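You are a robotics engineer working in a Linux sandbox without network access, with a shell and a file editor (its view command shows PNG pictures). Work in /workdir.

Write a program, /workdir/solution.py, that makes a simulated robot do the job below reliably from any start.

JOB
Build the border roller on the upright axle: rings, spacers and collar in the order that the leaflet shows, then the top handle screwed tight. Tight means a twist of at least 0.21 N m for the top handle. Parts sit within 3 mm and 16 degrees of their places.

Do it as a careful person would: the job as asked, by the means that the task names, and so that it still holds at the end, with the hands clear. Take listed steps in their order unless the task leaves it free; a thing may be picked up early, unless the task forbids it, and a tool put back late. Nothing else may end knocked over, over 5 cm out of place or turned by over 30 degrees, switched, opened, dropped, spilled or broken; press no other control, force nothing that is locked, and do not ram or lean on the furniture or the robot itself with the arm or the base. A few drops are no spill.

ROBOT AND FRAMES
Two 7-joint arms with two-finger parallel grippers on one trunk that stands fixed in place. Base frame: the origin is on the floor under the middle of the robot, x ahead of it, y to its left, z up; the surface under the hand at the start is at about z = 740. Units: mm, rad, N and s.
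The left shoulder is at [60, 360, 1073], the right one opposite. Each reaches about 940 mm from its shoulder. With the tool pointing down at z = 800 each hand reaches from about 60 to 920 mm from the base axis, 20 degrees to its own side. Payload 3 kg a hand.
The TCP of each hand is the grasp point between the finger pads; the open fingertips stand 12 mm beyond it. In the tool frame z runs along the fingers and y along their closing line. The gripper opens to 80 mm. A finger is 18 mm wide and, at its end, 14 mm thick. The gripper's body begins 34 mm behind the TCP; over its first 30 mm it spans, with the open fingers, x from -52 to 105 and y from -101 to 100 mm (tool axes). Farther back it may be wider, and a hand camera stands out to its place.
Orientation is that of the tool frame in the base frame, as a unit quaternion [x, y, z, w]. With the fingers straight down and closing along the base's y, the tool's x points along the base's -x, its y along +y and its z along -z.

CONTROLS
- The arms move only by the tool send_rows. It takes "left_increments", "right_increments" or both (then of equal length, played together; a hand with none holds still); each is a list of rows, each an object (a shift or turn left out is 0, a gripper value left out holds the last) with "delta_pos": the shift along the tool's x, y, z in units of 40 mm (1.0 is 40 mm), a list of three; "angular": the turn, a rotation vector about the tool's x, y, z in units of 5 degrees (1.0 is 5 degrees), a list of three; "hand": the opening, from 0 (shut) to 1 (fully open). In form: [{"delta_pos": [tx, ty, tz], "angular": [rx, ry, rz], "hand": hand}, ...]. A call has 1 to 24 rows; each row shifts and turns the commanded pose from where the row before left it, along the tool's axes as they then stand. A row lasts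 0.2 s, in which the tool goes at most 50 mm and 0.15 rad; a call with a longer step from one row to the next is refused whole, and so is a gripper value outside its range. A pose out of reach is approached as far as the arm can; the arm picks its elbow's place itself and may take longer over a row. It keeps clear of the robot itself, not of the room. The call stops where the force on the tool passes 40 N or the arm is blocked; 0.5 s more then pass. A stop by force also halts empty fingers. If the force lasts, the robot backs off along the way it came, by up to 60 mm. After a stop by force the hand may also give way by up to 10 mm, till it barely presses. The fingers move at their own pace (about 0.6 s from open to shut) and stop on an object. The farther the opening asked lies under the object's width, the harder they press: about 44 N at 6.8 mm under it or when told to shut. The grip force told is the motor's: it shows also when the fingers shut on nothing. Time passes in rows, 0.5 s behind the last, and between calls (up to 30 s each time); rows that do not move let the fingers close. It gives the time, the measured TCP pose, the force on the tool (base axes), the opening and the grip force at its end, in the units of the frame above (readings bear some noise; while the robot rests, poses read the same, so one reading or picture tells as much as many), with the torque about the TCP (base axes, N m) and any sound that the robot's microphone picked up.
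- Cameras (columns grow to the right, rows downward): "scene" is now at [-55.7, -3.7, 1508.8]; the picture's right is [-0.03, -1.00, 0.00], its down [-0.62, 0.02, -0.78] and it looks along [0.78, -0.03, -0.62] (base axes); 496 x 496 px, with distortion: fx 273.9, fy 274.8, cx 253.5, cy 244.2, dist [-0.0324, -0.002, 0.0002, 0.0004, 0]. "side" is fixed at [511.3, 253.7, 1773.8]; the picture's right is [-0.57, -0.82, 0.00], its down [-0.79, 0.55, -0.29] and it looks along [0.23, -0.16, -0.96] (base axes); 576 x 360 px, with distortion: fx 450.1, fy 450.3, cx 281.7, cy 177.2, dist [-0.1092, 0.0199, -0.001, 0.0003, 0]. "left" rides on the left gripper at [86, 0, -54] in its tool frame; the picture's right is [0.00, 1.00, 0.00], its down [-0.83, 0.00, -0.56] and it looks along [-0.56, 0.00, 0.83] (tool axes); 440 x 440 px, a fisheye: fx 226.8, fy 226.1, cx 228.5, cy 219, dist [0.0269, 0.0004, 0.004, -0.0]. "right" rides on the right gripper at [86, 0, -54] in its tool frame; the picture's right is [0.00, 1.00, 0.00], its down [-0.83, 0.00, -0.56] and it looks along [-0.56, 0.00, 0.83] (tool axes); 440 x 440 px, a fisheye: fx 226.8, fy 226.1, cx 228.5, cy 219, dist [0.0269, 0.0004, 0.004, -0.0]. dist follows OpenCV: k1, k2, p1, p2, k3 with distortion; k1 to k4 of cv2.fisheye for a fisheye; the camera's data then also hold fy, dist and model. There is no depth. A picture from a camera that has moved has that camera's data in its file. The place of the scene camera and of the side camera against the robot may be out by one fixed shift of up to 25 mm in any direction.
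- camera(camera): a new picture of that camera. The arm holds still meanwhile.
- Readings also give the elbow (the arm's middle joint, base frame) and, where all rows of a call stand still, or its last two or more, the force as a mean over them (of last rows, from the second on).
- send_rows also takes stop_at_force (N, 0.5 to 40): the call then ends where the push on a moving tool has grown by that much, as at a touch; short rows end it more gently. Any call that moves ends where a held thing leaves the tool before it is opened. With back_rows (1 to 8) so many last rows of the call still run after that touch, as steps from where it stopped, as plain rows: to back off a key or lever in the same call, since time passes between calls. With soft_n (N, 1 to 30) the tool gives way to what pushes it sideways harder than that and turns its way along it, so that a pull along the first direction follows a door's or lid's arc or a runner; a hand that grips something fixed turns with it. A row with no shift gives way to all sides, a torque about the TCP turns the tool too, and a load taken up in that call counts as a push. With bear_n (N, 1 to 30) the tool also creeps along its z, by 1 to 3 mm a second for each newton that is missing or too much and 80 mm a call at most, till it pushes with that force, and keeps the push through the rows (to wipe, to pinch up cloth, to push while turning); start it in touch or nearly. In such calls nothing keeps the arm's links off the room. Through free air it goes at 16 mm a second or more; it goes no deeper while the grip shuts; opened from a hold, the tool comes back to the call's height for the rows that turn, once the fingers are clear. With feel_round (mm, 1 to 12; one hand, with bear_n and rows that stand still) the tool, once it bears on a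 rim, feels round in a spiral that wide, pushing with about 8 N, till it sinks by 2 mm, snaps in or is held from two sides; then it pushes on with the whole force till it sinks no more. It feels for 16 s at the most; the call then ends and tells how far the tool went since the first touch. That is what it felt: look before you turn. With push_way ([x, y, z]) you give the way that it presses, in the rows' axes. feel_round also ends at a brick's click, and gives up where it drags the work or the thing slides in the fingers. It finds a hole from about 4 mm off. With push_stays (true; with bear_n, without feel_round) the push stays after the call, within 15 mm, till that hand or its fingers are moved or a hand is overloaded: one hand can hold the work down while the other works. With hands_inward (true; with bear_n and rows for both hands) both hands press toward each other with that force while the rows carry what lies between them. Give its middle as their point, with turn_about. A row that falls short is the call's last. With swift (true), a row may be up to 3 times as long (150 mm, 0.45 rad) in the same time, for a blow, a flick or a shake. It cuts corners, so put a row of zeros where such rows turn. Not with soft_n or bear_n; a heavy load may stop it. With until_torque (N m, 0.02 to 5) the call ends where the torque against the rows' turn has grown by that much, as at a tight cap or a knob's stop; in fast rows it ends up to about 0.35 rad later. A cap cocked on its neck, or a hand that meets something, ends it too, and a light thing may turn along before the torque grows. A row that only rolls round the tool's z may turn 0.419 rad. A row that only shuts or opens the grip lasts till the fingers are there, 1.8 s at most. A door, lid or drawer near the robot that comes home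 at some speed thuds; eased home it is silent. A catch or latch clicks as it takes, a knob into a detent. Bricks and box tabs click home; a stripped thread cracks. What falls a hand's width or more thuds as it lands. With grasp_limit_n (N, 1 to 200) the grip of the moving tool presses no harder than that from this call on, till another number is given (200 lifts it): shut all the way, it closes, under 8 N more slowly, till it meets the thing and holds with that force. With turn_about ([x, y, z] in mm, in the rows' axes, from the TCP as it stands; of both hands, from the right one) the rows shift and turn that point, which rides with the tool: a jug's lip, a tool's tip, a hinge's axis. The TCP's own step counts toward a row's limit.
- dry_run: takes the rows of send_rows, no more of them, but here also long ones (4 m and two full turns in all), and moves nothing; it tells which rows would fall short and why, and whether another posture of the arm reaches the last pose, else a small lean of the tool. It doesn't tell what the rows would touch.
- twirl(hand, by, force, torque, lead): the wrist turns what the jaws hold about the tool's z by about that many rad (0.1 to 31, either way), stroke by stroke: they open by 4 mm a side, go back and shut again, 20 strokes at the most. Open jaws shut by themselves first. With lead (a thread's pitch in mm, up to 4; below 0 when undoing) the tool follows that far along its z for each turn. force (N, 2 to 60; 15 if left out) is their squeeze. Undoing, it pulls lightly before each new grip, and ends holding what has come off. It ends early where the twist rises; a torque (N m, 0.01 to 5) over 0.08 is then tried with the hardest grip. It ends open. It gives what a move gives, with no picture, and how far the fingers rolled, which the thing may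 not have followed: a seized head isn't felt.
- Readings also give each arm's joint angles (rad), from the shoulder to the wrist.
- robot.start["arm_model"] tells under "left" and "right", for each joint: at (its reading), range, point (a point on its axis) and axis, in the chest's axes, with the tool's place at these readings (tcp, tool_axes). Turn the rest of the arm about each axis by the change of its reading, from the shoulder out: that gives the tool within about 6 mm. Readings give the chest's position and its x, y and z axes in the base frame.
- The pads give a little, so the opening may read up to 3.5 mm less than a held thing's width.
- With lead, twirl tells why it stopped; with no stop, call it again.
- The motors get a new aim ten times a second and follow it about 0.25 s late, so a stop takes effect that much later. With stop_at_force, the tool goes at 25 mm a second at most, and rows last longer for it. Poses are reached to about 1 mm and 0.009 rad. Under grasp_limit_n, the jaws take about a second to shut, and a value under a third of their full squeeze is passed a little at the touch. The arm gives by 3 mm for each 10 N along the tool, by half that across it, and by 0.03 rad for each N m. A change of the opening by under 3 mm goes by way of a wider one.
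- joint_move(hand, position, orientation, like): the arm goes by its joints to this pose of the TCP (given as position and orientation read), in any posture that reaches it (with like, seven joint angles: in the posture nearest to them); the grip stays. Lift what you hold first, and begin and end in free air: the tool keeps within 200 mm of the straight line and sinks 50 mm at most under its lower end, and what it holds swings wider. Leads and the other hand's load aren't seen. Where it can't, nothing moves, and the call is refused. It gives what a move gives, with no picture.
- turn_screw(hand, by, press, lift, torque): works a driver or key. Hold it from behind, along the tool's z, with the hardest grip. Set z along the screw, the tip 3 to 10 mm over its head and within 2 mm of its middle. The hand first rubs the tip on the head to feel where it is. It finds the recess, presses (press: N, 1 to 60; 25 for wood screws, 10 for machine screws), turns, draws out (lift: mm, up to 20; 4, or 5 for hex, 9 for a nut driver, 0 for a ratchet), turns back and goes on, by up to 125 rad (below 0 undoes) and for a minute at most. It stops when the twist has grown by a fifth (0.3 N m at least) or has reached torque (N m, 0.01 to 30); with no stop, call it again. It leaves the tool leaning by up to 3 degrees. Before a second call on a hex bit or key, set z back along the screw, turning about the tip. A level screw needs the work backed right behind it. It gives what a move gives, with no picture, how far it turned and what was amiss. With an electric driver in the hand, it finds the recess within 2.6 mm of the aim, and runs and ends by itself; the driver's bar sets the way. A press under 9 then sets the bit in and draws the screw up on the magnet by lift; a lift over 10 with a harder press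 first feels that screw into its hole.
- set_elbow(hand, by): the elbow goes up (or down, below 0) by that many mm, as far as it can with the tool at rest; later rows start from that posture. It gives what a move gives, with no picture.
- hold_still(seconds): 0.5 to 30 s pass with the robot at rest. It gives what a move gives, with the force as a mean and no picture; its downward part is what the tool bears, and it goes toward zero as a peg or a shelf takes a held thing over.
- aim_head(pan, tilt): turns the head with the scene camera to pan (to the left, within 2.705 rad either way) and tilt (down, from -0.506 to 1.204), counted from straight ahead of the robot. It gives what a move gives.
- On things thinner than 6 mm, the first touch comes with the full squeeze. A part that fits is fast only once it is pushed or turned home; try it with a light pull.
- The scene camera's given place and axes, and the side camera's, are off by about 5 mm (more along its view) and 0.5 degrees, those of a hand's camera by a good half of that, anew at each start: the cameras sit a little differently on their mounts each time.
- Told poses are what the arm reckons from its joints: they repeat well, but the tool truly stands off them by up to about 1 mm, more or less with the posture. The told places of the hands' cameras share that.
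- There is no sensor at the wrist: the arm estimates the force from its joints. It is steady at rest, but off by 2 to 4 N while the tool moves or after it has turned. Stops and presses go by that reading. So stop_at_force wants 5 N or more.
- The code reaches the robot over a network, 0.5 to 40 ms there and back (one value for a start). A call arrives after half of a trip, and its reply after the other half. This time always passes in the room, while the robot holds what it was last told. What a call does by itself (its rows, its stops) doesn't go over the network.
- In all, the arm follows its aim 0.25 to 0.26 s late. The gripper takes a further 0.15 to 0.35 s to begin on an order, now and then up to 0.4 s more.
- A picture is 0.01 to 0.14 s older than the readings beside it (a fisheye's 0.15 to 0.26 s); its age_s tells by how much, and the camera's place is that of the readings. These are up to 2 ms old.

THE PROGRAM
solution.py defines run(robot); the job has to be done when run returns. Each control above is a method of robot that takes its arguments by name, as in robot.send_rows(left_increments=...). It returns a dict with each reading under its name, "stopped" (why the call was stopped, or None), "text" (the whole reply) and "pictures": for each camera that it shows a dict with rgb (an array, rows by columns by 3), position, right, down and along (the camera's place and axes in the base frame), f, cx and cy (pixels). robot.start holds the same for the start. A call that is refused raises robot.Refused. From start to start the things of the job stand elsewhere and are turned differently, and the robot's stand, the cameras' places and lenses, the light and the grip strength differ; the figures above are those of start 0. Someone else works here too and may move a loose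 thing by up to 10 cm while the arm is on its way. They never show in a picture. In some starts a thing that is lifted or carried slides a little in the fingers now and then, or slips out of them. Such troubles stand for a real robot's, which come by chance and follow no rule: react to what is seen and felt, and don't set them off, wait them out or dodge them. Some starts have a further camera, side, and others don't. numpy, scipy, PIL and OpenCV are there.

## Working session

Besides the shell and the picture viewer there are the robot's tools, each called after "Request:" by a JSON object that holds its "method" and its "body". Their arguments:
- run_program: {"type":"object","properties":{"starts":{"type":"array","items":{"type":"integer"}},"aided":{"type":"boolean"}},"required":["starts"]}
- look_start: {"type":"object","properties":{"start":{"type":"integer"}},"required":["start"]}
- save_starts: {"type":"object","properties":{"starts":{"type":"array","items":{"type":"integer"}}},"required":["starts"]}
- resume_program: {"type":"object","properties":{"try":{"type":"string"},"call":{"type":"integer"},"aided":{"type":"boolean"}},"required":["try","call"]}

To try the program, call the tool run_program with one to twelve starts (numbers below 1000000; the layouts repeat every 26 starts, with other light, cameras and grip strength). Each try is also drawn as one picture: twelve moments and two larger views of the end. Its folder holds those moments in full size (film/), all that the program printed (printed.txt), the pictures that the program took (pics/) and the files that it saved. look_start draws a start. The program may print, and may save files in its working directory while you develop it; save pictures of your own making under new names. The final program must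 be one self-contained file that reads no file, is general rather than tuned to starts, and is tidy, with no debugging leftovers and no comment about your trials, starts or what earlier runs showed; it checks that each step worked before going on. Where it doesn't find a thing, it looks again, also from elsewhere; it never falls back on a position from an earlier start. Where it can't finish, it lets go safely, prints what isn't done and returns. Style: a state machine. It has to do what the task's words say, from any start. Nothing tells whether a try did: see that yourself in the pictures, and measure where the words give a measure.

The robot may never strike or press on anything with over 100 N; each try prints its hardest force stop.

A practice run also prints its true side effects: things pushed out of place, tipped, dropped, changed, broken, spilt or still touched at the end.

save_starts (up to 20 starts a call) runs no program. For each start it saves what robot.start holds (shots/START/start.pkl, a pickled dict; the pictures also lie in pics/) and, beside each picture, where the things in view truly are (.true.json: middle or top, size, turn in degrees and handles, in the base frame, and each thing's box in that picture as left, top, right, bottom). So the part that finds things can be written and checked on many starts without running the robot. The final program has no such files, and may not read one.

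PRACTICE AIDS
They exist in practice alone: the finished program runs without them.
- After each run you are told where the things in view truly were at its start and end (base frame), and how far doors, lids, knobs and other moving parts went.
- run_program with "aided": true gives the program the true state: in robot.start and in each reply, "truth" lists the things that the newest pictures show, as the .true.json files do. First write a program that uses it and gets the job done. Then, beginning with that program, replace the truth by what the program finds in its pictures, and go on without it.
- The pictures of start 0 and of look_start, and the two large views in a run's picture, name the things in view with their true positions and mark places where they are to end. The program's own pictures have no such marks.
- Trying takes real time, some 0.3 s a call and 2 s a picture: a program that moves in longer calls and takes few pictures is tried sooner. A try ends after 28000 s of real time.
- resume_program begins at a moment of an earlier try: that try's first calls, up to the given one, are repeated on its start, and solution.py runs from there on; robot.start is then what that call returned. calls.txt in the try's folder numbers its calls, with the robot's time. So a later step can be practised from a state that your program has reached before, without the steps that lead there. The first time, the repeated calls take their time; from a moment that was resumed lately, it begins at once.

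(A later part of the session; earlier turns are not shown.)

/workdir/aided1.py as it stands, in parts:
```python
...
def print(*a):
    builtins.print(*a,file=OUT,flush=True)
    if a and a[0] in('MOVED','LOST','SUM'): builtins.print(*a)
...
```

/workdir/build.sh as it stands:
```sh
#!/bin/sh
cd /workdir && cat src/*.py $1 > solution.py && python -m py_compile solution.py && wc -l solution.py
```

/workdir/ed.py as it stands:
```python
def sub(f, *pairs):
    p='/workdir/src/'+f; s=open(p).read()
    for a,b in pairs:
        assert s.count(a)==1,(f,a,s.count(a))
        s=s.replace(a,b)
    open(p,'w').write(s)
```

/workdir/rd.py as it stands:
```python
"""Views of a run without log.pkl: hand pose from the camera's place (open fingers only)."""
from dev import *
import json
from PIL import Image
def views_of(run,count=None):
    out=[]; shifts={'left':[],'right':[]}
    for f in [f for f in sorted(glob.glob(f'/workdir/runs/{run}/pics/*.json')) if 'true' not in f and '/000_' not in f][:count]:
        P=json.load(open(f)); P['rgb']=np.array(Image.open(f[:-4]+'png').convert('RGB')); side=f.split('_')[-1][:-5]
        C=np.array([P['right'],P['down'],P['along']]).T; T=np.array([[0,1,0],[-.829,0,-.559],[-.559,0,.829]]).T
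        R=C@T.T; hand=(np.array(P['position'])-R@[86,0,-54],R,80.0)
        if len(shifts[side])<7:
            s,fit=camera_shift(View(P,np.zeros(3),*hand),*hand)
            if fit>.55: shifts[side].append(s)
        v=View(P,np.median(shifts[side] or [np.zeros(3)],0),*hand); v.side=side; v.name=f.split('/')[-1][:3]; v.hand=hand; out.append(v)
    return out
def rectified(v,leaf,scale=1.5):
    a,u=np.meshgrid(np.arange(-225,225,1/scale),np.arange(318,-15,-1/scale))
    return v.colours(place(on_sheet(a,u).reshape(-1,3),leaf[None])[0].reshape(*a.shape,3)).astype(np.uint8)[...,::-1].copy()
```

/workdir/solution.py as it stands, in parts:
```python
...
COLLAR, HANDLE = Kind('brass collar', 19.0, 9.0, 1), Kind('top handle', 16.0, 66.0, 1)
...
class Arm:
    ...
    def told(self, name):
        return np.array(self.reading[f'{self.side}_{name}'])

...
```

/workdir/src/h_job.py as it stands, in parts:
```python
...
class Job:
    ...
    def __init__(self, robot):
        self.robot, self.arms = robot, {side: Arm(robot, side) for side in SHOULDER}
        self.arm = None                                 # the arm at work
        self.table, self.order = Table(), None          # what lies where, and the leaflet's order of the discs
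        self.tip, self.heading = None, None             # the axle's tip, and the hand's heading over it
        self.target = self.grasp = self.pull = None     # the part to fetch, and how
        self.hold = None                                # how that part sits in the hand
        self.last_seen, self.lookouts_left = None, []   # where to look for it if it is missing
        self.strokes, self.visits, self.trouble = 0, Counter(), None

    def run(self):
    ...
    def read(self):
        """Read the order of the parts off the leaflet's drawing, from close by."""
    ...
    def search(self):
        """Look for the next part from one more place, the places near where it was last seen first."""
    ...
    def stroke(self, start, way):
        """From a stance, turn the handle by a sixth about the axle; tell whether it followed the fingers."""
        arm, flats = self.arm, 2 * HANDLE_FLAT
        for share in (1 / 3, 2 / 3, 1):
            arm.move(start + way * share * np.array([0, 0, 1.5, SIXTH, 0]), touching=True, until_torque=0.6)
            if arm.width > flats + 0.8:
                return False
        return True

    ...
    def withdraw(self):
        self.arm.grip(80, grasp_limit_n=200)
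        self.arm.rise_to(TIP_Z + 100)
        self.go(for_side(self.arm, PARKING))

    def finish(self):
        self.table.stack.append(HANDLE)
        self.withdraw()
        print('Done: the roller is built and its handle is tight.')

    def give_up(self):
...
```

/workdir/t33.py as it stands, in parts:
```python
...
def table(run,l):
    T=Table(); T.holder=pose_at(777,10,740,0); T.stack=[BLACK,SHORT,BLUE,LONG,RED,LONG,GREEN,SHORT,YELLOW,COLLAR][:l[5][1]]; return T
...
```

Request:
{"method": "run_program", "body": {"starts": [224,300,301,302,303,304,305,306,307,308,309,310], "aided": false}}

```text
start 224: the program ran to its end; ended at 680 s after 440 calls; force stops 0; side effects: none; picture: runs/029_start224/film.png
truly, at the start (base frame, mm): line pattern ring middle [845.0, 307.0, 746.0], turned -85.0 degrees; short spacer middle [750.0, -257.0, 744.0], turned -72.0 degrees; wave pattern ring middle [676.0, -152.0, 746.0], turned -64.0 degrees; long spacer middle [702.0, 326.0, 747.0], turned -22.0 degrees; dot pattern ring middle [843.0, -234.0, 746.0], turned -41.0 degrees; long spacer middle [861.0, -83.0, 747.0], turned -28.0 degrees; diamond pattern ring middle [611.0, 111.0, 746.0], turned 11.0 degrees; short spacer middle [763.0, 204.0, 744.0], turned 63.0 degrees; bar pattern ring middle [638.0, 231.0, 746.0], turned 80.0 degrees; brass collar middle [599.0, -207.0, 744.0], turned 61.0 degrees; top handle middle [712.0, -324.0, 773.0], turned 80.0 degrees; roller axle middle [777.0, 10.0, 845.0], turned -90.0 degrees
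truly, at the end (base frame, mm): line pattern ring middle [777.0, 11.0, 822.0], turned -153.0 degrees; short spacer middle [777.0, 10.0, 832.0], turned 26.0 degrees; wave pattern ring middle [777.0, 10.0, 843.0], turned 28.0 degrees; long spacer middle [777.0, 10.0, 883.0], turned -152.0 degrees; dot pattern ring middle [777.0, 10.0, 870.0], turned -34.0 degrees; long spacer middle [777.0, 10.0, 856.0], turned -93.0 degrees; diamond pattern ring middle [777.0, 10.0, 897.0], turned -94.0 degrees; short spacer middle [777.0, 10.0, 907.0], turned 26.0 degrees; bar pattern ring middle [777.0, 10.0, 918.0], turned -34.0 degrees; brass collar middle [777.0, 10.0, 928.0], turned 146.0 degrees; top handle middle [777.0, 10.0, 966.0], turned 166.0 degrees; short bar middle [747.0, -597.0, 756.0], turned 0.0 degrees; long bar middle [747.0, -649.0, 756.0], turned 0.0 degrees; bar rest middle [747.0, -675.0, 746.0], turned -90.0 degrees; short bar middle [747.0, -701.0, 756.0], turned 0.0 degrees; border roller leaflet middle [1069.0, 203.0, 873.0], turned -106.0 degrees
The brass collar has slipped from the fingers; fetching it again.
Done: the roller is built and its handle is tight.

start 300: the program ran to its end; ended at 645 s after 435 calls; force stops 0; side effects: none; picture: runs/029_start300/film.png
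truly, at the start (base frame, mm): line pattern ring middle [818.0, 240.0, 746.0], turned -122.0 degrees; short spacer middle [728.0, -254.0, 744.0], turned -87.0 degrees; wave pattern ring middle [657.0, -161.0, 746.0], turned -67.0 degrees; long spacer middle [722.0, 333.0, 747.0], turned -40.0 degrees; dot pattern ring middle [835.0, -232.0, 746.0], turned -40.0 degrees; long spacer middle [773.0, -93.0, 747.0], turned -6.0 degrees; diamond pattern ring middle [628.0, 103.0, 746.0], turned 45.0 degrees; short spacer middle [769.0, 128.0, 744.0], turned 45.0 degrees; bar pattern ring middle [706.0, 219.0, 746.0], turned 74.0 degrees; brass collar middle [723.0, -343.0, 744.0], turned 78.0 degrees; top handle middle [871.0, -335.0, 773.0], turned 104.0 degrees; roller axle middle [777.0, 10.0, 845.0], turned -90.0 degrees
truly, at the end (base frame, mm): line pattern ring middle [777.0, 10.0, 822.0], turned 151.0 degrees; short spacer middle [777.0, 10.0, 907.0], turned 31.0 degrees; wave pattern ring middle [777.0, 10.0, 843.0], turned 30.0 degrees; long spacer middle [777.0, 10.0, 883.0], turned -89.0 degrees; dot pattern ring middle [777.0, 10.0, 870.0], turned 30.0 degrees; long spacer middle [777.0, 10.0, 856.0], turned -29.0 degrees; diamond pattern ring middle [777.0, 10.0, 897.0], turned -30.0 degrees; short spacer middle [777.0, 10.0, 832.0], turned 31.0 degrees; bar pattern ring middle [777.0, 10.0, 918.0], turned -30.0 degrees; brass collar middle [777.0, 10.0, 928.0], turned 151.0 degrees; top handle middle [777.0, 10.0, 966.0], turned 153.0 degrees; short bar middle [747.0, -597.0, 756.0], turned 0.0 degrees; long bar middle [747.0, -649.0, 756.0], turned 0.0 degrees; border roller leaflet middle [1029.0, 224.0, 873.0], turned -81.0 degrees; bar rest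 middle [747.0, -675.0, 746.0], turned -90.0 degrees; short bar middle [747.0, -701.0, 756.0], turned 0.0 degrees
The brass collar has slipped from the fingers; fetching it again.
Done: the roller is built and its handle is tight.

start 301: the program ran to its end; ended at 672 s after 423 calls; force stops 0; side effects: none; picture: runs/029_start301/film.png
truly, at the start (base frame, mm): line pattern ring middle [847.0, 271.0, 746.0], turned -102.0 degrees; short spacer middle [623.0, -149.0, 744.0], turned -95.0 degrees; wave pattern ring middle [699.0, -90.0, 746.0], turned -32.0 degrees; long spacer middle [841.0, 348.0, 747.0], turned -20.0 degrees; dot pattern ring middle [797.0, -222.0, 746.0], turned -35.0 degrees; long spacer middle [859.0, -65.0, 747.0], turned 2.0 degrees; diamond pattern ring middle [662.0, 116.0, 746.0], turned 36.0 degrees; short spacer middle [821.0, 113.0, 744.0], turned -9.0 degrees; bar pattern ring middle [750.0, 279.0, 746.0], turned 76.0 degrees; brass collar middle [639.0, -244.0, 744.0], turned 60.0 degrees; top handle middle [756.0, -364.0, 773.0], turned 75.0 degrees
truly, at the end (base frame, mm): line pattern ring middle [777.0, 10.0, 822.0], turned -154.0 degrees; short spacer middle [777.0, 11.0, 907.0], turned 25.0 degrees; wave pattern ring middle [777.0, 10.0, 843.0], turned -33.0 degrees; long spacer middle [777.0, 10.0, 883.0], turned -93.0 degrees; dot pattern ring middle [777.0, 10.0, 870.0], turned 27.0 degrees; long spacer middle [777.0, 11.0, 856.0], turned -33.0 degrees; diamond pattern ring middle [777.0, 10.0, 897.0], turned -32.0 degrees; short spacer middle [777.0, 11.0, 832.0], turned 26.0 degrees; bar pattern ring middle [777.0, 10.0, 918.0], turned 24.0 degrees; brass collar middle [777.0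, 10.0, 928.0], turned 145.0 degrees; top handle middle [777.0, 10.0, 966.0], turned 152.0 degrees; short bar middle [747.0, -597.0, 756.0], turned 0.0 degrees; long bar middle [747.0, -649.0, 756.0], turned 0.0 degrees; bar rest middle [747.0, -675.0, 746.0], turned -90.0 degrees; short bar middle [747.0, -701.0, 756.0], turned 0.0 degrees; border roller leaflet middle [1043.0, 190.0, 873.0], turned -80.0 degrees
Done: the roller is built and its handle is tight.

start 302: the program ran to its end; ended at 670 s after 433 calls; force stops 0; side effects: none; picture: runs/029_start302/film.png
truly, at the start (base frame, mm): line pattern ring middle [845.0, 307.0, 746.0], turned -85.0 degrees; short spacer middle [750.0, -257.0, 744.0], turned -72.0 degrees; wave pattern ring middle [676.0, -152.0, 746.0], turned -64.0 degrees; long spacer middle [702.0, 326.0, 747.0], turned -22.0 degrees; dot pattern ring middle [843.0, -234.0, 746.0], turned -41.0 degrees; long spacer middle [861.0, -83.0, 747.0], turned -28.0 degrees; diamond pattern ring middle [611.0, 111.0, 746.0], turned 11.0 degrees; short spacer middle [763.0, 204.0, 744.0], turned 63.0 degrees; bar pattern ring middle [638.0, 231.0, 746.0], turned 80.0 degrees; brass collar middle [599.0, -207.0, 744.0], turned 61.0 degrees; top handle middle [712.0, -324.0, 773.0], turned 80.0 degrees; roller axle middle [777.0, 10.0, 845.0], turned -90.0 degrees
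truly, at the end (base frame, mm): line pattern ring middle [777.0, 10.0, 822.0], turned -157.0 degrees; short spacer middle [777.0, 10.0, 832.0], turned 23.0 degrees; wave pattern ring middle [777.0, 10.0, 843.0], turned -34.0 degrees; long spacer middle [777.0, 10.0, 883.0], turned -153.0 degrees; dot pattern ring middle [777.0, 10.0, 870.0], turned -35.0 degrees; long spacer middle [777.0, 10.0, 856.0], turned -94.0 degrees; diamond pattern ring middle [777.0, 10.0, 897.0], turned -94.0 degrees; short spacer middle [777.0, 10.0, 907.0], turned 26.0 degrees; bar pattern ring middle [777.0, 10.0, 918.0], turned -35.0 degrees; brass collar middle [777.0, 10.0, 928.0], turned 146.0 degrees; top handle middle [777.0, 10.0, 966.0], turned 162.0 degrees; short bar middle [747.0, -597.0, 756.0], turned 0.0 degrees; long bar middle [747.0, -649.0, 756.0], turned 0.0 degrees; bar rest middle [747.0, -675.0, 746.0], turned -90.0 degrees; short bar middle [747.0, -701.0, 756.0], turned 0.0 degrees; border roller leaflet middle [1069.0, 203.0, 873.0], turned -106.0 degrees
Done: the roller is built and its handle is tight.

start 303: the program ran to its end; ended at 386 s after 220 calls; force stops 0; side effects: rr line on the floor; picture: runs/029_start303/film.png
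truly, at the start (base frame, mm): line pattern ring middle [817.0, 233.0, 746.0], turned -71.0 degrees; short spacer middle [791.0, -137.0, 744.0], turned -55.0 degrees; wave pattern ring middle [625.0, -147.0, 746.0], turned -74.0 degrees; long spacer middle [756.0, 397.0, 747.0], turned -53.0 degrees; dot pattern ring middle [810.0, -243.0, 746.0], turned -41.0 degrees; long spacer middle [703.0, -180.0, 747.0], turned -36.0 degrees; diamond pattern ring middle [686.0, 64.0, 746.0], turned -20.0 degrees; short spacer middle [810.0, 137.0, 744.0], turned 3.0 degrees; bar pattern ring middle [642.0, 214.0, 746.0], turned 72.0 degrees; brass collar middle [678.0, -339.0, 744.0], turned 95.0 degrees; top handle middle [819.0, -375.0, 773.0], turned 105.0 degrees; roller axle middle [777.0, 10.0, 845.0], turned -90.0 degrees
truly, at the end (base frame, mm): line pattern ring middle [532.0, 602.0, 25.0], turned 133.0 degrees; short spacer middle [791.0, -137.0, 744.0], turned -55.0 degrees; wave pattern ring middle [625.0, -147.0, 746.0], turned -74.0 degrees; long spacer middle [756.0, 397.0, 747.0], turned -53.0 degrees; dot pattern ring middle [810.0, -243.0, 746.0], turned -41.0 degrees; long spacer middle [703.0, -180.0, 747.0], turned -36.0 degrees; diamond pattern ring middle [686.0, 64.0, 746.0], turned -20.0 degrees; short spacer middle [810.0, 137.0, 744.0], turned 3.0 degrees; bar pattern ring middle [642.0, 214.0, 746.0], turned 72.0 degrees; brass collar middle [678.0, -339.0, 744.0], turned 95.0 degrees; top handle middle [819.0, -375.0, 773.0], turned 105.0 degrees; short bar middle [747.0, -597.0, 756.0], turned 0.0 degrees; long bar middle [747.0, -649.0, 756.0], turned 0.0 degrees; border roller leaflet middle [979.0, 187.0, 873.0], turned -88.0 degrees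; bar rest middle [747.0, -675.0, 746.0], turned -90.0 degrees; short bar middle [747.0, -701.0, 756.0], turned 0.0 degrees
The black ring has slipped from the fingers; fetching it again.
Not done, as no black ring was found where a hand can take it. Still to fit: black ring, short brown spacer, blue ring, long white spacer, red ring, long white spacer, green ring, short brown spacer, yellow ring, brass collar, top handle.

start 304: the program ran to its end; ended at 621 s after 413 calls; force stops 0; side effects: none; picture: runs/029_start304/film.png
truly, at the start (base frame, mm): line pattern ring middle [842.0, 239.0, 746.0], turned -101.0 degrees; short spacer middle [849.0, -182.0, 744.0], turned -74.0 degrees; wave pattern ring middle [683.0, -91.0, 746.0], turned -89.0 degrees; long spacer middle [809.0, 351.0, 747.0], turned -44.0 degrees; dot pattern ring middle [700.0, -181.0, 746.0], turned -2.0 degrees; long spacer middle [787.0, -193.0, 747.0], turned 32.0 degrees; diamond pattern ring middle [612.0, 71.0, 746.0], turned -1.0 degrees; short spacer middle [712.0, 134.0, 744.0], turned 37.0 degrees; bar pattern ring middle [761.0, 266.0, 746.0], turned 50.0 degrees; brass collar middle [616.0, -241.0, 744.0], turned 73.0 degrees; top handle middle [906.0, -328.0, 773.0], turned 92.0 degrees
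truly, at the end (base frame, mm): line pattern ring middle [777.0, 10.0, 822.0], turned -153.0 degrees; short spacer middle [777.0, 10.0, 832.0], turned -34.0 degrees; wave pattern ring middle [777.0, 10.0, 843.0], turned -34.0 degrees; long spacer middle [777.0, 10.0, 883.0], turned -93.0 degrees; dot pattern ring middle [777.0, 10.0, 870.0], turned 87.0 degrees; long spacer middle [777.0, 10.0, 856.0], turned 87.0 degrees; diamond pattern ring middle [777.0, 10.0, 897.0], turned -93.0 degrees; short spacer middle [777.0, 10.0, 907.0], turned 26.0 degrees; bar pattern ring middle [777.0, 10.0, 918.0], turned -34.0 degrees; brass collar middle [777.0, 10.0, 928.0], turned -154.0 degrees; top handle middle [777.0, 10.0, 966.0], turned 104.0 degrees; short bar middle [747.0, -597.0, 756.0], turned 0.0 degrees; long bar middle [747.0, -649.0, 756.0], turned 0.0 degrees; border roller leaflet middle [1004.0, 225.0, 873.0], turned -86.0 degrees; bar rest middle [747.0, -675.0, 746.0], turned -90.0 degrees; short bar middle [747.0, -701.0, 756.0], turned 0.0 degrees
Done: the roller is built and its handle is tight.

start 305: the program ran to its end; ended at 648 s after 420 calls; force stops 0; side effects: none; picture: runs/029_start305/film.png
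truly, at the start (base frame, mm): line pattern ring middle [822.0, 263.0, 746.0], turned -91.0 degrees; short spacer middle [683.0, -183.0, 744.0], turned -76.0 degrees; wave pattern ring middle [635.0, -83.0, 746.0], turned -65.0 degrees; long spacer middle [658.0, 328.0, 747.0], turned -37.0 degrees; dot pattern ring middle [808.0, -292.0, 746.0], turned -22.0 degrees; long spacer middle [746.0, -114.0, 747.0], turned 32.0 degrees; diamond pattern ring middle [607.0, 113.0, 746.0], turned 34.0 degrees; short spacer middle [805.0, 116.0, 744.0], turned 26.0 degrees; bar pattern ring middle [623.0, 198.0, 746.0], turned 82.0 degrees; brass collar middle [604.0, -210.0, 744.0], turned 80.0 degrees; top handle middle [660.0, -366.0, 773.0], turned 84.0 degrees; roller axle middle [777.0, 10.0, 845.0], turned -90.0 degrees
truly, at the end (base frame, mm): line pattern ring middle [777.0, 10.0, 822.0], turned -153.0 degrees; short spacer middle [777.0, 10.0, 907.0], turned 25.0 degrees; wave pattern ring middle [777.0, 10.0, 843.0], turned 27.0 degrees; long spacer middle [777.0, 10.0, 883.0], turned -153.0 degrees; dot pattern ring middle [777.0, 10.0, 870.0], turned 26.0 degrees; long spacer middle [777.0, 10.0, 856.0], turned 26.0 degrees; diamond pattern ring middle [777.0, 10.0, 897.0], turned -94.0 degrees; short spacer middle [777.0, 10.0, 832.0], turned 27.0 degrees; bar pattern ring middle [777.0, 10.0, 918.0], turned -35.0 degrees; brass collar middle [777.0, 10.0, 928.0], turned -156.0 degrees; top handle middle [777.0, 10.0, 966.0], turned 149.0 degrees; short bar middle [747.0, -597.0, 756.0], turned 0.0 degrees; long bar middle [747.0, -649.0, 756.0], turned 0.0 degrees; border roller leaflet middle [1026.0, 231.0, 873.0], turned -77.0 degrees; bar rest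 middle [747.0, -675.0, 746.0], turned -90.0 degrees; short bar middle [747.0, -701.0, 756.0], turned 0.0 degrees
Done: the roller is built and its handle is tight.

start 306: the program ran to its end; ended at 662 s after 425 calls; force stops 0; side effects: none; picture: runs/029_start306/film.png
truly, at the start (base frame, mm): line pattern ring middle [827.0, 267.0, 746.0], turned -88.0 degrees; short spacer middle [608.0, -164.0, 744.0], turned -102.0 degrees; wave pattern ring middle [677.0, -115.0, 746.0], turned -58.0 degrees; long spacer middle [660.0, 296.0, 747.0], turned -14.0 degrees; dot pattern ring middle [804.0, -276.0, 746.0], turned -52.0 degrees; long spacer middle [765.0, -188.0, 747.0], turned 1.0 degrees; diamond pattern ring middle [695.0, 104.0, 746.0], turned 27.0 degrees; short spacer middle [819.0, 104.0, 744.0], turned 54.0 degrees; bar pattern ring middle [607.0, 207.0, 746.0], turned 43.0 degrees; brass collar middle [647.0, -245.0, 744.0], turned 91.0 degrees; top handle middle [899.0, -274.0, 773.0], turned 105.0 degrees; roller axle middle [777.0, 10.0, 845.0], turned -90.0 degrees
truly, at the end (base frame, mm): line pattern ring middle [777.0, 10.0, 822.0], turned -154.0 degrees; short spacer middle [777.0, 10.0, 907.0], turned -34.0 degrees; wave pattern ring middle [777.0, 10.0, 843.0], turned -34.0 degrees; long spacer middle [777.0, 10.0, 856.0], turned -154.0 degrees; dot pattern ring middle [777.0, 10.0, 870.0], turned -34.0 degrees; long spacer middle [777.0, 10.0, 883.0], turned 26.0 degrees; diamond pattern ring middle [777.0, 10.0, 897.0], turned 26.0 degrees; short spacer middle [777.0, 10.0, 832.0], turned 86.0 degrees; bar pattern ring middle [777.0, 10.0, 918.0], turned -94.0 degrees; brass collar middle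 [777.0, 10.0, 928.0], turned -154.0 degrees; top handle middle [777.0, 10.0, 966.0], turned 101.0 degrees; short bar middle [747.0, -597.0, 756.0], turned 0.0 degrees; long bar middle [747.0, -649.0, 756.0], turned 0.0 degrees; bar rest middle [747.0, -675.0, 746.0], turned -90.0 degrees; short bar middle [747.0, -701.0, 756.0], turned 0.0 degrees; roller axle middle [777.0, 10.0, 845.0], turned -93.0 degrees
Done: the roller is built and its handle is tight.

start 307: the program ran to its end; ended at 619 s after 415 calls; force stops 0; side effects: none; picture: runs/029_start307/film.png
truly, at the start (base frame, mm): line pattern ring middle [801.0, 232.0, 746.0], turned -93.0 degrees; short spacer middle [813.0, -158.0, 744.0], turned -73.0 degrees; wave pattern ring middle [644.0, -103.0, 746.0], turned -28.0 degrees; long spacer middle [860.0, 352.0, 747.0], turned -64.0 degrees; dot pattern ring middle [809.0, -240.0, 746.0], turned 6.0 degrees; long spacer middle [752.0, -147.0, 747.0], turned -1.0 degrees; diamond pattern ring middle [647.0, 68.0, 746.0], turned 26.0 degrees; short spacer middle [720.0, 93.0, 744.0], turned 46.0 degrees; bar pattern ring middle [614.0, 246.0, 746.0], turned 69.0 degrees; brass collar middle [608.0, -316.0, 744.0], turned 94.0 degrees; top handle middle [820.0, -384.0, 773.0], turned 101.0 degrees
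truly, at the end (base frame, mm): line pattern ring middle [777.0, 11.0, 822.0], turned -153.0 degrees; short spacer middle [777.0, 10.0, 907.0], turned -95.0 degrees; wave pattern ring middle [777.0, 10.0, 843.0], turned 27.0 degrees; long spacer middle [777.0, 10.0, 883.0], turned -94.0 degrees; dot pattern ring middle [777.0, 10.0, 870.0], turned 86.0 degrees; long spacer middle [777.0, 10.0, 856.0], turned 27.0 degrees; diamond pattern ring middle [777.0, 10.0, 897.0], turned -35.0 degrees; short spacer middle [777.0, 10.0, 832.0], turned 27.0 degrees; bar pattern ring middle [777.0, 10.0, 918.0], turned -35.0 degrees; brass collar middle [777.0, 10.0, 928.0], turned -154.0 degrees; top handle middle [777.0, 10.0, 966.0], turned 157.0 degrees; short bar middle [747.0, -597.0, 756.0], turned 0.0 degrees; long bar middle [747.0, -649.0, 756.0], turned 0.0 degrees; bar rest middle [747.0, -675.0, 746.0], turned -90.0 degrees; short bar middle [747.0, -701.0, 756.0], turned 0.0 degrees; border roller leaflet middle [1085.0, 232.0, 873.0], turned -77.0 degrees
Done: the roller is built and its handle is tight.

start 308: the program ran to its end; ended at 620 s after 417 calls; force stops 0; side effects: none; picture: runs/029_start308/film.png
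truly, at the start (base frame, mm): line pattern ring middle [795.0, 261.0, 746.0], turned -102.0 degrees; short spacer middle [785.0, -305.0, 744.0], turned -41.0 degrees; wave pattern ring middle [641.0, -117.0, 746.0], turned -79.0 degrees; long spacer middle [736.0, 328.0, 747.0], turned -38.0 degrees; dot pattern ring middle [723.0, -153.0, 746.0], turned -48.0 degrees; long spacer middle [839.0, -182.0, 747.0], turned -27.0 degrees; diamond pattern ring middle [712.0, 150.0, 746.0], turned 23.0 degrees; short spacer middle [814.0, 160.0, 744.0], turned 22.0 degrees; bar pattern ring middle [664.0, 272.0, 746.0], turned 84.0 degrees; brass collar middle [639.0, -246.0, 744.0], turned 41.0 degrees; top handle middle [669.0, -368.0, 773.0], turned 108.0 degrees; roller axle middle [777.0, 10.0, 845.0], turned -90.0 degrees
truly, at the end (base frame, mm): line pattern ring middle [777.0, 10.0, 822.0], turned -153.0 degrees; short spacer middle [777.0, 10.0, 907.0], turned 26.0 degrees; wave pattern ring middle [777.0, 10.0, 843.0], turned -33.0 degrees; long spacer middle [777.0, 10.0, 856.0], turned -154.0 degrees; dot pattern ring middle [777.0, 10.0, 870.0], turned -33.0 degrees; long spacer middle [777.0, 10.0, 883.0], turned 26.0 degrees; diamond pattern ring middle [777.0, 10.0, 897.0], turned -34.0 degrees; short spacer middle [777.0, 11.0, 832.0], turned 27.0 degrees; bar pattern ring middle [777.0, 10.0, 918.0], turned -35.0 degrees; brass collar middle [777.0, 10.0, 928.0], turned 146.0 degrees; top handle middle [777.0, 10.0, 966.0], turned 160.0 degrees; short bar middle [747.0, -597.0, 756.0], turned 0.0 degrees; long bar middle [747.0, -649.0, 756.0], turned 0.0 degrees; bar rest middle [747.0, -675.0, 746.0], turned -90.0 degrees; short bar middle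 [747.0, -701.0, 756.0], turned 0.0 degrees; border roller leaflet middle [1023.0, 150.0, 873.0], turned -106.0 degrees
Done: the roller is built and its handle is tight.

start 309: the program ran to its end; ended at 688 s after 432 calls; force stops 0; side effects: none; picture: runs/029_start309/film.png
truly, at the start (base frame, mm): line pattern ring middle [820.0, 237.0, 746.0], turned -105.0 degrees; short spacer middle [841.0, -207.0, 744.0], turned -74.0 degrees; wave pattern ring middle [692.0, -66.0, 746.0], turned -27.0 degrees; long spacer middle [695.0, 380.0, 747.0], turned -55.0 degrees; dot pattern ring middle [747.0, -151.0, 746.0], turned -37.0 degrees; long spacer middle [841.0, -102.0, 747.0], turned 26.0 degrees; diamond pattern ring middle [656.0, 123.0, 746.0], turned -8.0 degrees; short spacer middle [829.0, 161.0, 744.0], turned 14.0 degrees; bar pattern ring middle [731.0, 249.0, 746.0], turned 33.0 degrees; brass collar middle [589.0, -333.0, 744.0], turned 63.0 degrees; top handle middle [904.0, -266.0, 773.0], turned 53.0 degrees; roller axle middle [777.0, 10.0, 845.0], turned -90.0 degrees
truly, at the end (base frame, mm): line pattern ring middle [777.0, 10.0, 822.0], turned -154.0 degrees; short spacer middle [777.0, 10.0, 907.0], turned -34.0 degrees; wave pattern ring middle [777.0, 10.0, 843.0], turned -32.0 degrees; long spacer middle [777.0, 10.0, 883.0], turned 147.0 degrees; dot pattern ring middle [777.0, 11.0, 870.0], turned 29.0 degrees; long spacer middle [777.0, 10.0, 856.0], turned 88.0 degrees; diamond pattern ring middle [777.0, 10.0, 897.0], turned -94.0 degrees; short spacer middle [777.0, 10.0, 832.0], turned 27.0 degrees; bar pattern ring middle [777.0, 10.0, 918.0], turned -95.0 degrees; brass collar middle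 [777.0, 10.0, 928.0], turned -158.0 degrees; top handle middle [777.0, 10.0, 966.0], turned 94.0 degrees; short bar middle [747.0, -597.0, 756.0], turned 0.0 degrees; long bar middle [747.0, -649.0, 756.0], turned 0.0 degrees; bar rest middle [747.0, -675.0, 746.0], turned -90.0 degrees; border roller leaflet middle [996.0, 172.0, 873.0], turned -99.0 degrees; short bar middle [747.0, -701.0, 756.0], turned 0.0 degrees
Done: the roller is built and its handle is tight.

start 310: the program ran to its end; ended at 665 s after 424 calls; force stops 0; side effects: none; picture: runs/029_start310/film.png
truly, at the start (base frame, mm): line pattern ring middle [796.0, 261.0, 746.0], turned -102.0 degrees; short spacer middle [627.0, -251.0, 744.0], turned -80.0 degrees; wave pattern ring middle [678.0, -106.0, 746.0], turned -19.0 degrees; long spacer middle [775.0, 382.0, 747.0], turned -25.0 degrees; dot pattern ring middle [919.0, -196.0, 746.0], turned -16.0 degrees; long spacer middle [887.0, -73.0, 747.0], turned 20.0 degrees; diamond pattern ring middle [666.0, 173.0, 746.0], turned 22.0 degrees; short spacer middle [777.0, 188.0, 744.0], turned -3.0 degrees; bar pattern ring middle [654.0, 291.0, 746.0], turned 23.0 degrees; brass collar middle [630.0, -341.0, 744.0], turned 54.0 degrees; top handle middle [790.0, -352.0, 773.0], turned 90.0 degrees
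truly, at the end (base frame, mm): line pattern ring middle [777.0, 10.0, 822.0], turned -153.0 degrees; short spacer middle [777.0, 11.0, 907.0], turned 26.0 degrees; wave pattern ring middle [777.0, 11.0, 843.0], turned 26.0 degrees; long spacer middle [777.0, 10.0, 883.0], turned -94.0 degrees; dot pattern ring middle [777.0, 10.0, 870.0], turned -34.0 degrees; long spacer middle [777.0, 10.0, 856.0], turned -33.0 degrees; diamond pattern ring middle [777.0, 10.0, 897.0], turned -94.0 degrees; short spacer middle [777.0, 10.0, 832.0], turned -93.0 degrees; bar pattern ring middle [777.0, 10.0, 918.0], turned -95.0 degrees; brass collar middle [777.0, 10.0, 928.0], turned 145.0 degrees; top handle middle [777.0, 10.0, 966.0], turned 156.0 degrees; short bar middle [747.0, -597.0, 756.0], turned 0.0 degrees; long bar middle [747.0, -649.0, 756.0], turned 0.0 degrees; bar rest middle [747.0, -675.0, 746.0], turned -90.0 degrees; short bar middle [747.0, -701.0, 756.0], turned 0.0 degrees; border roller leaflet middle [1075.0, 249.0, 873.0], turned -103.0 degrees
Done: the roller is built and its handle is tight.
```

```bash
cd /workdir; cp solution.py bak/sol_029.py; cp -r src bak/src_029; sed -n 24,48p runs/029_start303/calls.txt | tr '\n' ';'; ls runs/029_start303/film; cat > t47.py <<'E'
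from rd import *
V=views_of('029_start303',13)
for v in V[6:]: print(v.name,v.side,v.hand[0].round())
cv2.imwrite('v/a.png',np.hstack([v.picture['rgb'][...,::-1] for v in V[9:13]]))
E
python t47.py
```

```text
24 47.0 s hold_still;25 47.0 s camera;26 50.8 s send_rows;27 51.8 s hold_still;28 51.9 s camera;29 53.0 s send_rows;30 54.7 s send_rows;31 55.8 s hold_still;32 55.8 s camera;33 57.9 s send_rows;34 59.0 s hold_still;35 59.0 s camera;36 60.7 s send_rows;37 64.8 s send_rows;38 66.2 s send_rows;39 67.9 s send_rows;40 68.9 s hold_still;41 68.9 s camera;42 72.3 s send_rows;43 73.3 s hold_still;44 73.3 s camera;45 76.9 s send_rows;46 77.9 s hold_still;47 77.9 s camera;48 80.7 s send_rows;00_0s.png
01_23s.png
02_51s.png
03_72s.png
04_93s.png
05_113s.png
06_153s.png
07_184s.png
08_220s.png
09_267s.png
10_330s.png
11_386s.png
031 left [ 689.  282. 1030.]
035 left [814. 234. 828.]
039 left [815. 233. 780.]
043 left [815. 233. 757.]
050 left [ 764.   98. 1018.]
054 left [ 739.  110. 1031.]
058 left [ 819.  110. 1030.]
```

View /workdir/v/a.png

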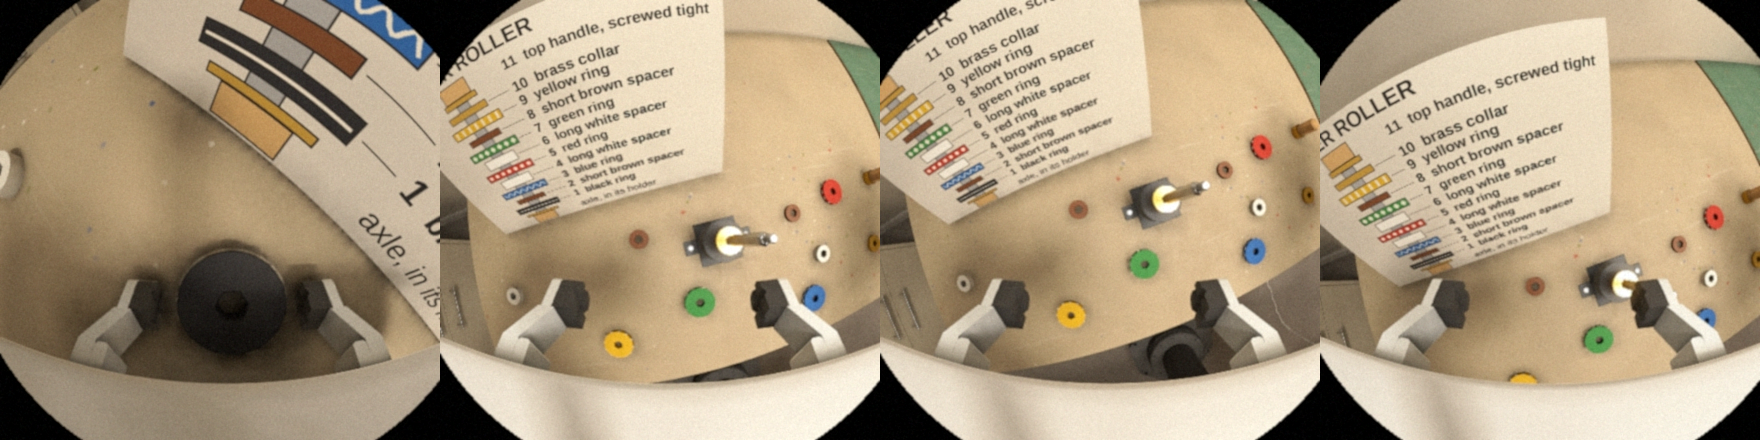

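```bash
cd /workdir && cat > t48.py <<'E'
import re,glob,numpy as np
rows=[]
for f in sorted(glob.glob('runs/01[5-9]_start*/out.txt')+glob.glob('runs/02[024567]_start*/out.txt')):
    L=open(f).read().split('\n'); st=None
    if any(l.startswith(('DROP','PUT')) for l in L): continue
    for i,l in enumerate(L):
        if l.startswith('=='): st=l.split(None,3)
        if 'held thing left' in l:
            p=np.array(re.search(r'\[(.*?)\]',l)[1].split(),float); q=None; fallen=False
            for j in range(i+1,len(L)):
                if L[j].startswith('== pick'):
                    m=re.search(r'\[(.*?)\]',L[j+1]); q=np.array(m[1].split(),float)
                    nxt=[x for x in L[j+1:] if x.startswith('==')][:1]; fallen=nxt and nxt[0].split()[1]; break
                if L[j].startswith('== inspect'): break
            rows.append((p[2],f[5:-8],st[1],st[3][:10],p[:2].round(),None if q is None else round(float(np.hypot(*(q-p)[:2]))),fallen))
for r in sorted(rows,key=lambda r:r[0]): print(*r)
E
python t48.py
```

```text
809.4 015_start3 carry long white [717. 155.] 74 carry
810.4 025_start154 carry yellow rin [707. 202.] 47 carry
811.7 026_start206 carry short brow [729. -66.] 111 back_off
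813.2 026_start204 carry yellow rin [700. 270.] 36 carry
813.3 022_start129 carry long white [769. 258.] 136 carry
813.5 025_start154 carry black ring [771. 146.] 102 carry
821.6 015_start3 carry brass coll [ 727. -111.] 94 carry
822.7 016_start10 carry red ring [ 815. -143.] 91 carry
844.4 022_start129 carry top handle [ 679. -268.] 51 carry
848.2 027_start210 carry short brow [711. -69.] 66 carry
858.9 025_start154 carry red ring [ 802. -116.] 49 carry
892.2 025_start130 carry yellow rin [721. 132.] 14 carry
908.1 022_start129 carry short brow [734. -40.] 45 carry
919.2 015_start5 carry long white [718. 128.] None False
926.5 015_start6 carry short brow [764.  82.] 55 carry
931.6 024_start128 carry green ring [698.  84.] 46 carry
931.9 024_start154 carry red ring [ 857. -125.] 9 carry
939.9 016_start8 carry long white [734. -12.] 87 carry
966.5 024_start116 carry brass coll [715. -32.] 30 carry
977.5 022_start120 carry short brow [730.   8.] 105 carry
```

```bash
cd /workdir && python - <<'E'
from ed import sub
sub('h_job.py',
('''        self.strokes, self.visits, self.trouble = 0, Counter(), None
''','''        self.strokes, self.twists = 0, []               # the strokes made on the handle, and the torques felt
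        self.visits, self.trouble = Counter(), None     # the tries of each step, and why the job was given up
'''),
('''touching=True, until_torque=0.6)
''','''touching=True, until_torque=0.6)
            self.twists.append(arm.told('wrist_torque')[2])
'''),
('''        self.table.stack.append(HANDLE)
        self.withdraw()
        print('Done: the roller is built and its handle is tight.')
''','''        """Clear the hand away, and tell the twist of the last two strokes over that of the free-running ones."""
        self.table.stack.append(HANDLE)
        self.withdraw()
        twist = max(self.twists[-6:]) - np.median(self.twists)
        print(f'Done: the roller is built, and its handle took a twist of about {twist:.2f} N m.')
'''))
E
python mock.py 16 slip move && ./build.sh && python lint.py && md5sum solution.py
```

```text
The black ring has slipped from the fingers; fetching it again.
Done: the roller is built, and its handle took a twist of about 0.00 N m.
ODD 0:pick>back_off 0:carry>slipped 0:choose>search
16 11 parts; time 571 calls 452 worst 6 ('inspect', array([776.,   9., 913.])) infeasible rows 0 drop 68
1630 solution.py
unused global _
no doc score 610
no doc contrast 706
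4aeb13e06c04d2701cd3c06d3135a26a  solution.py
```

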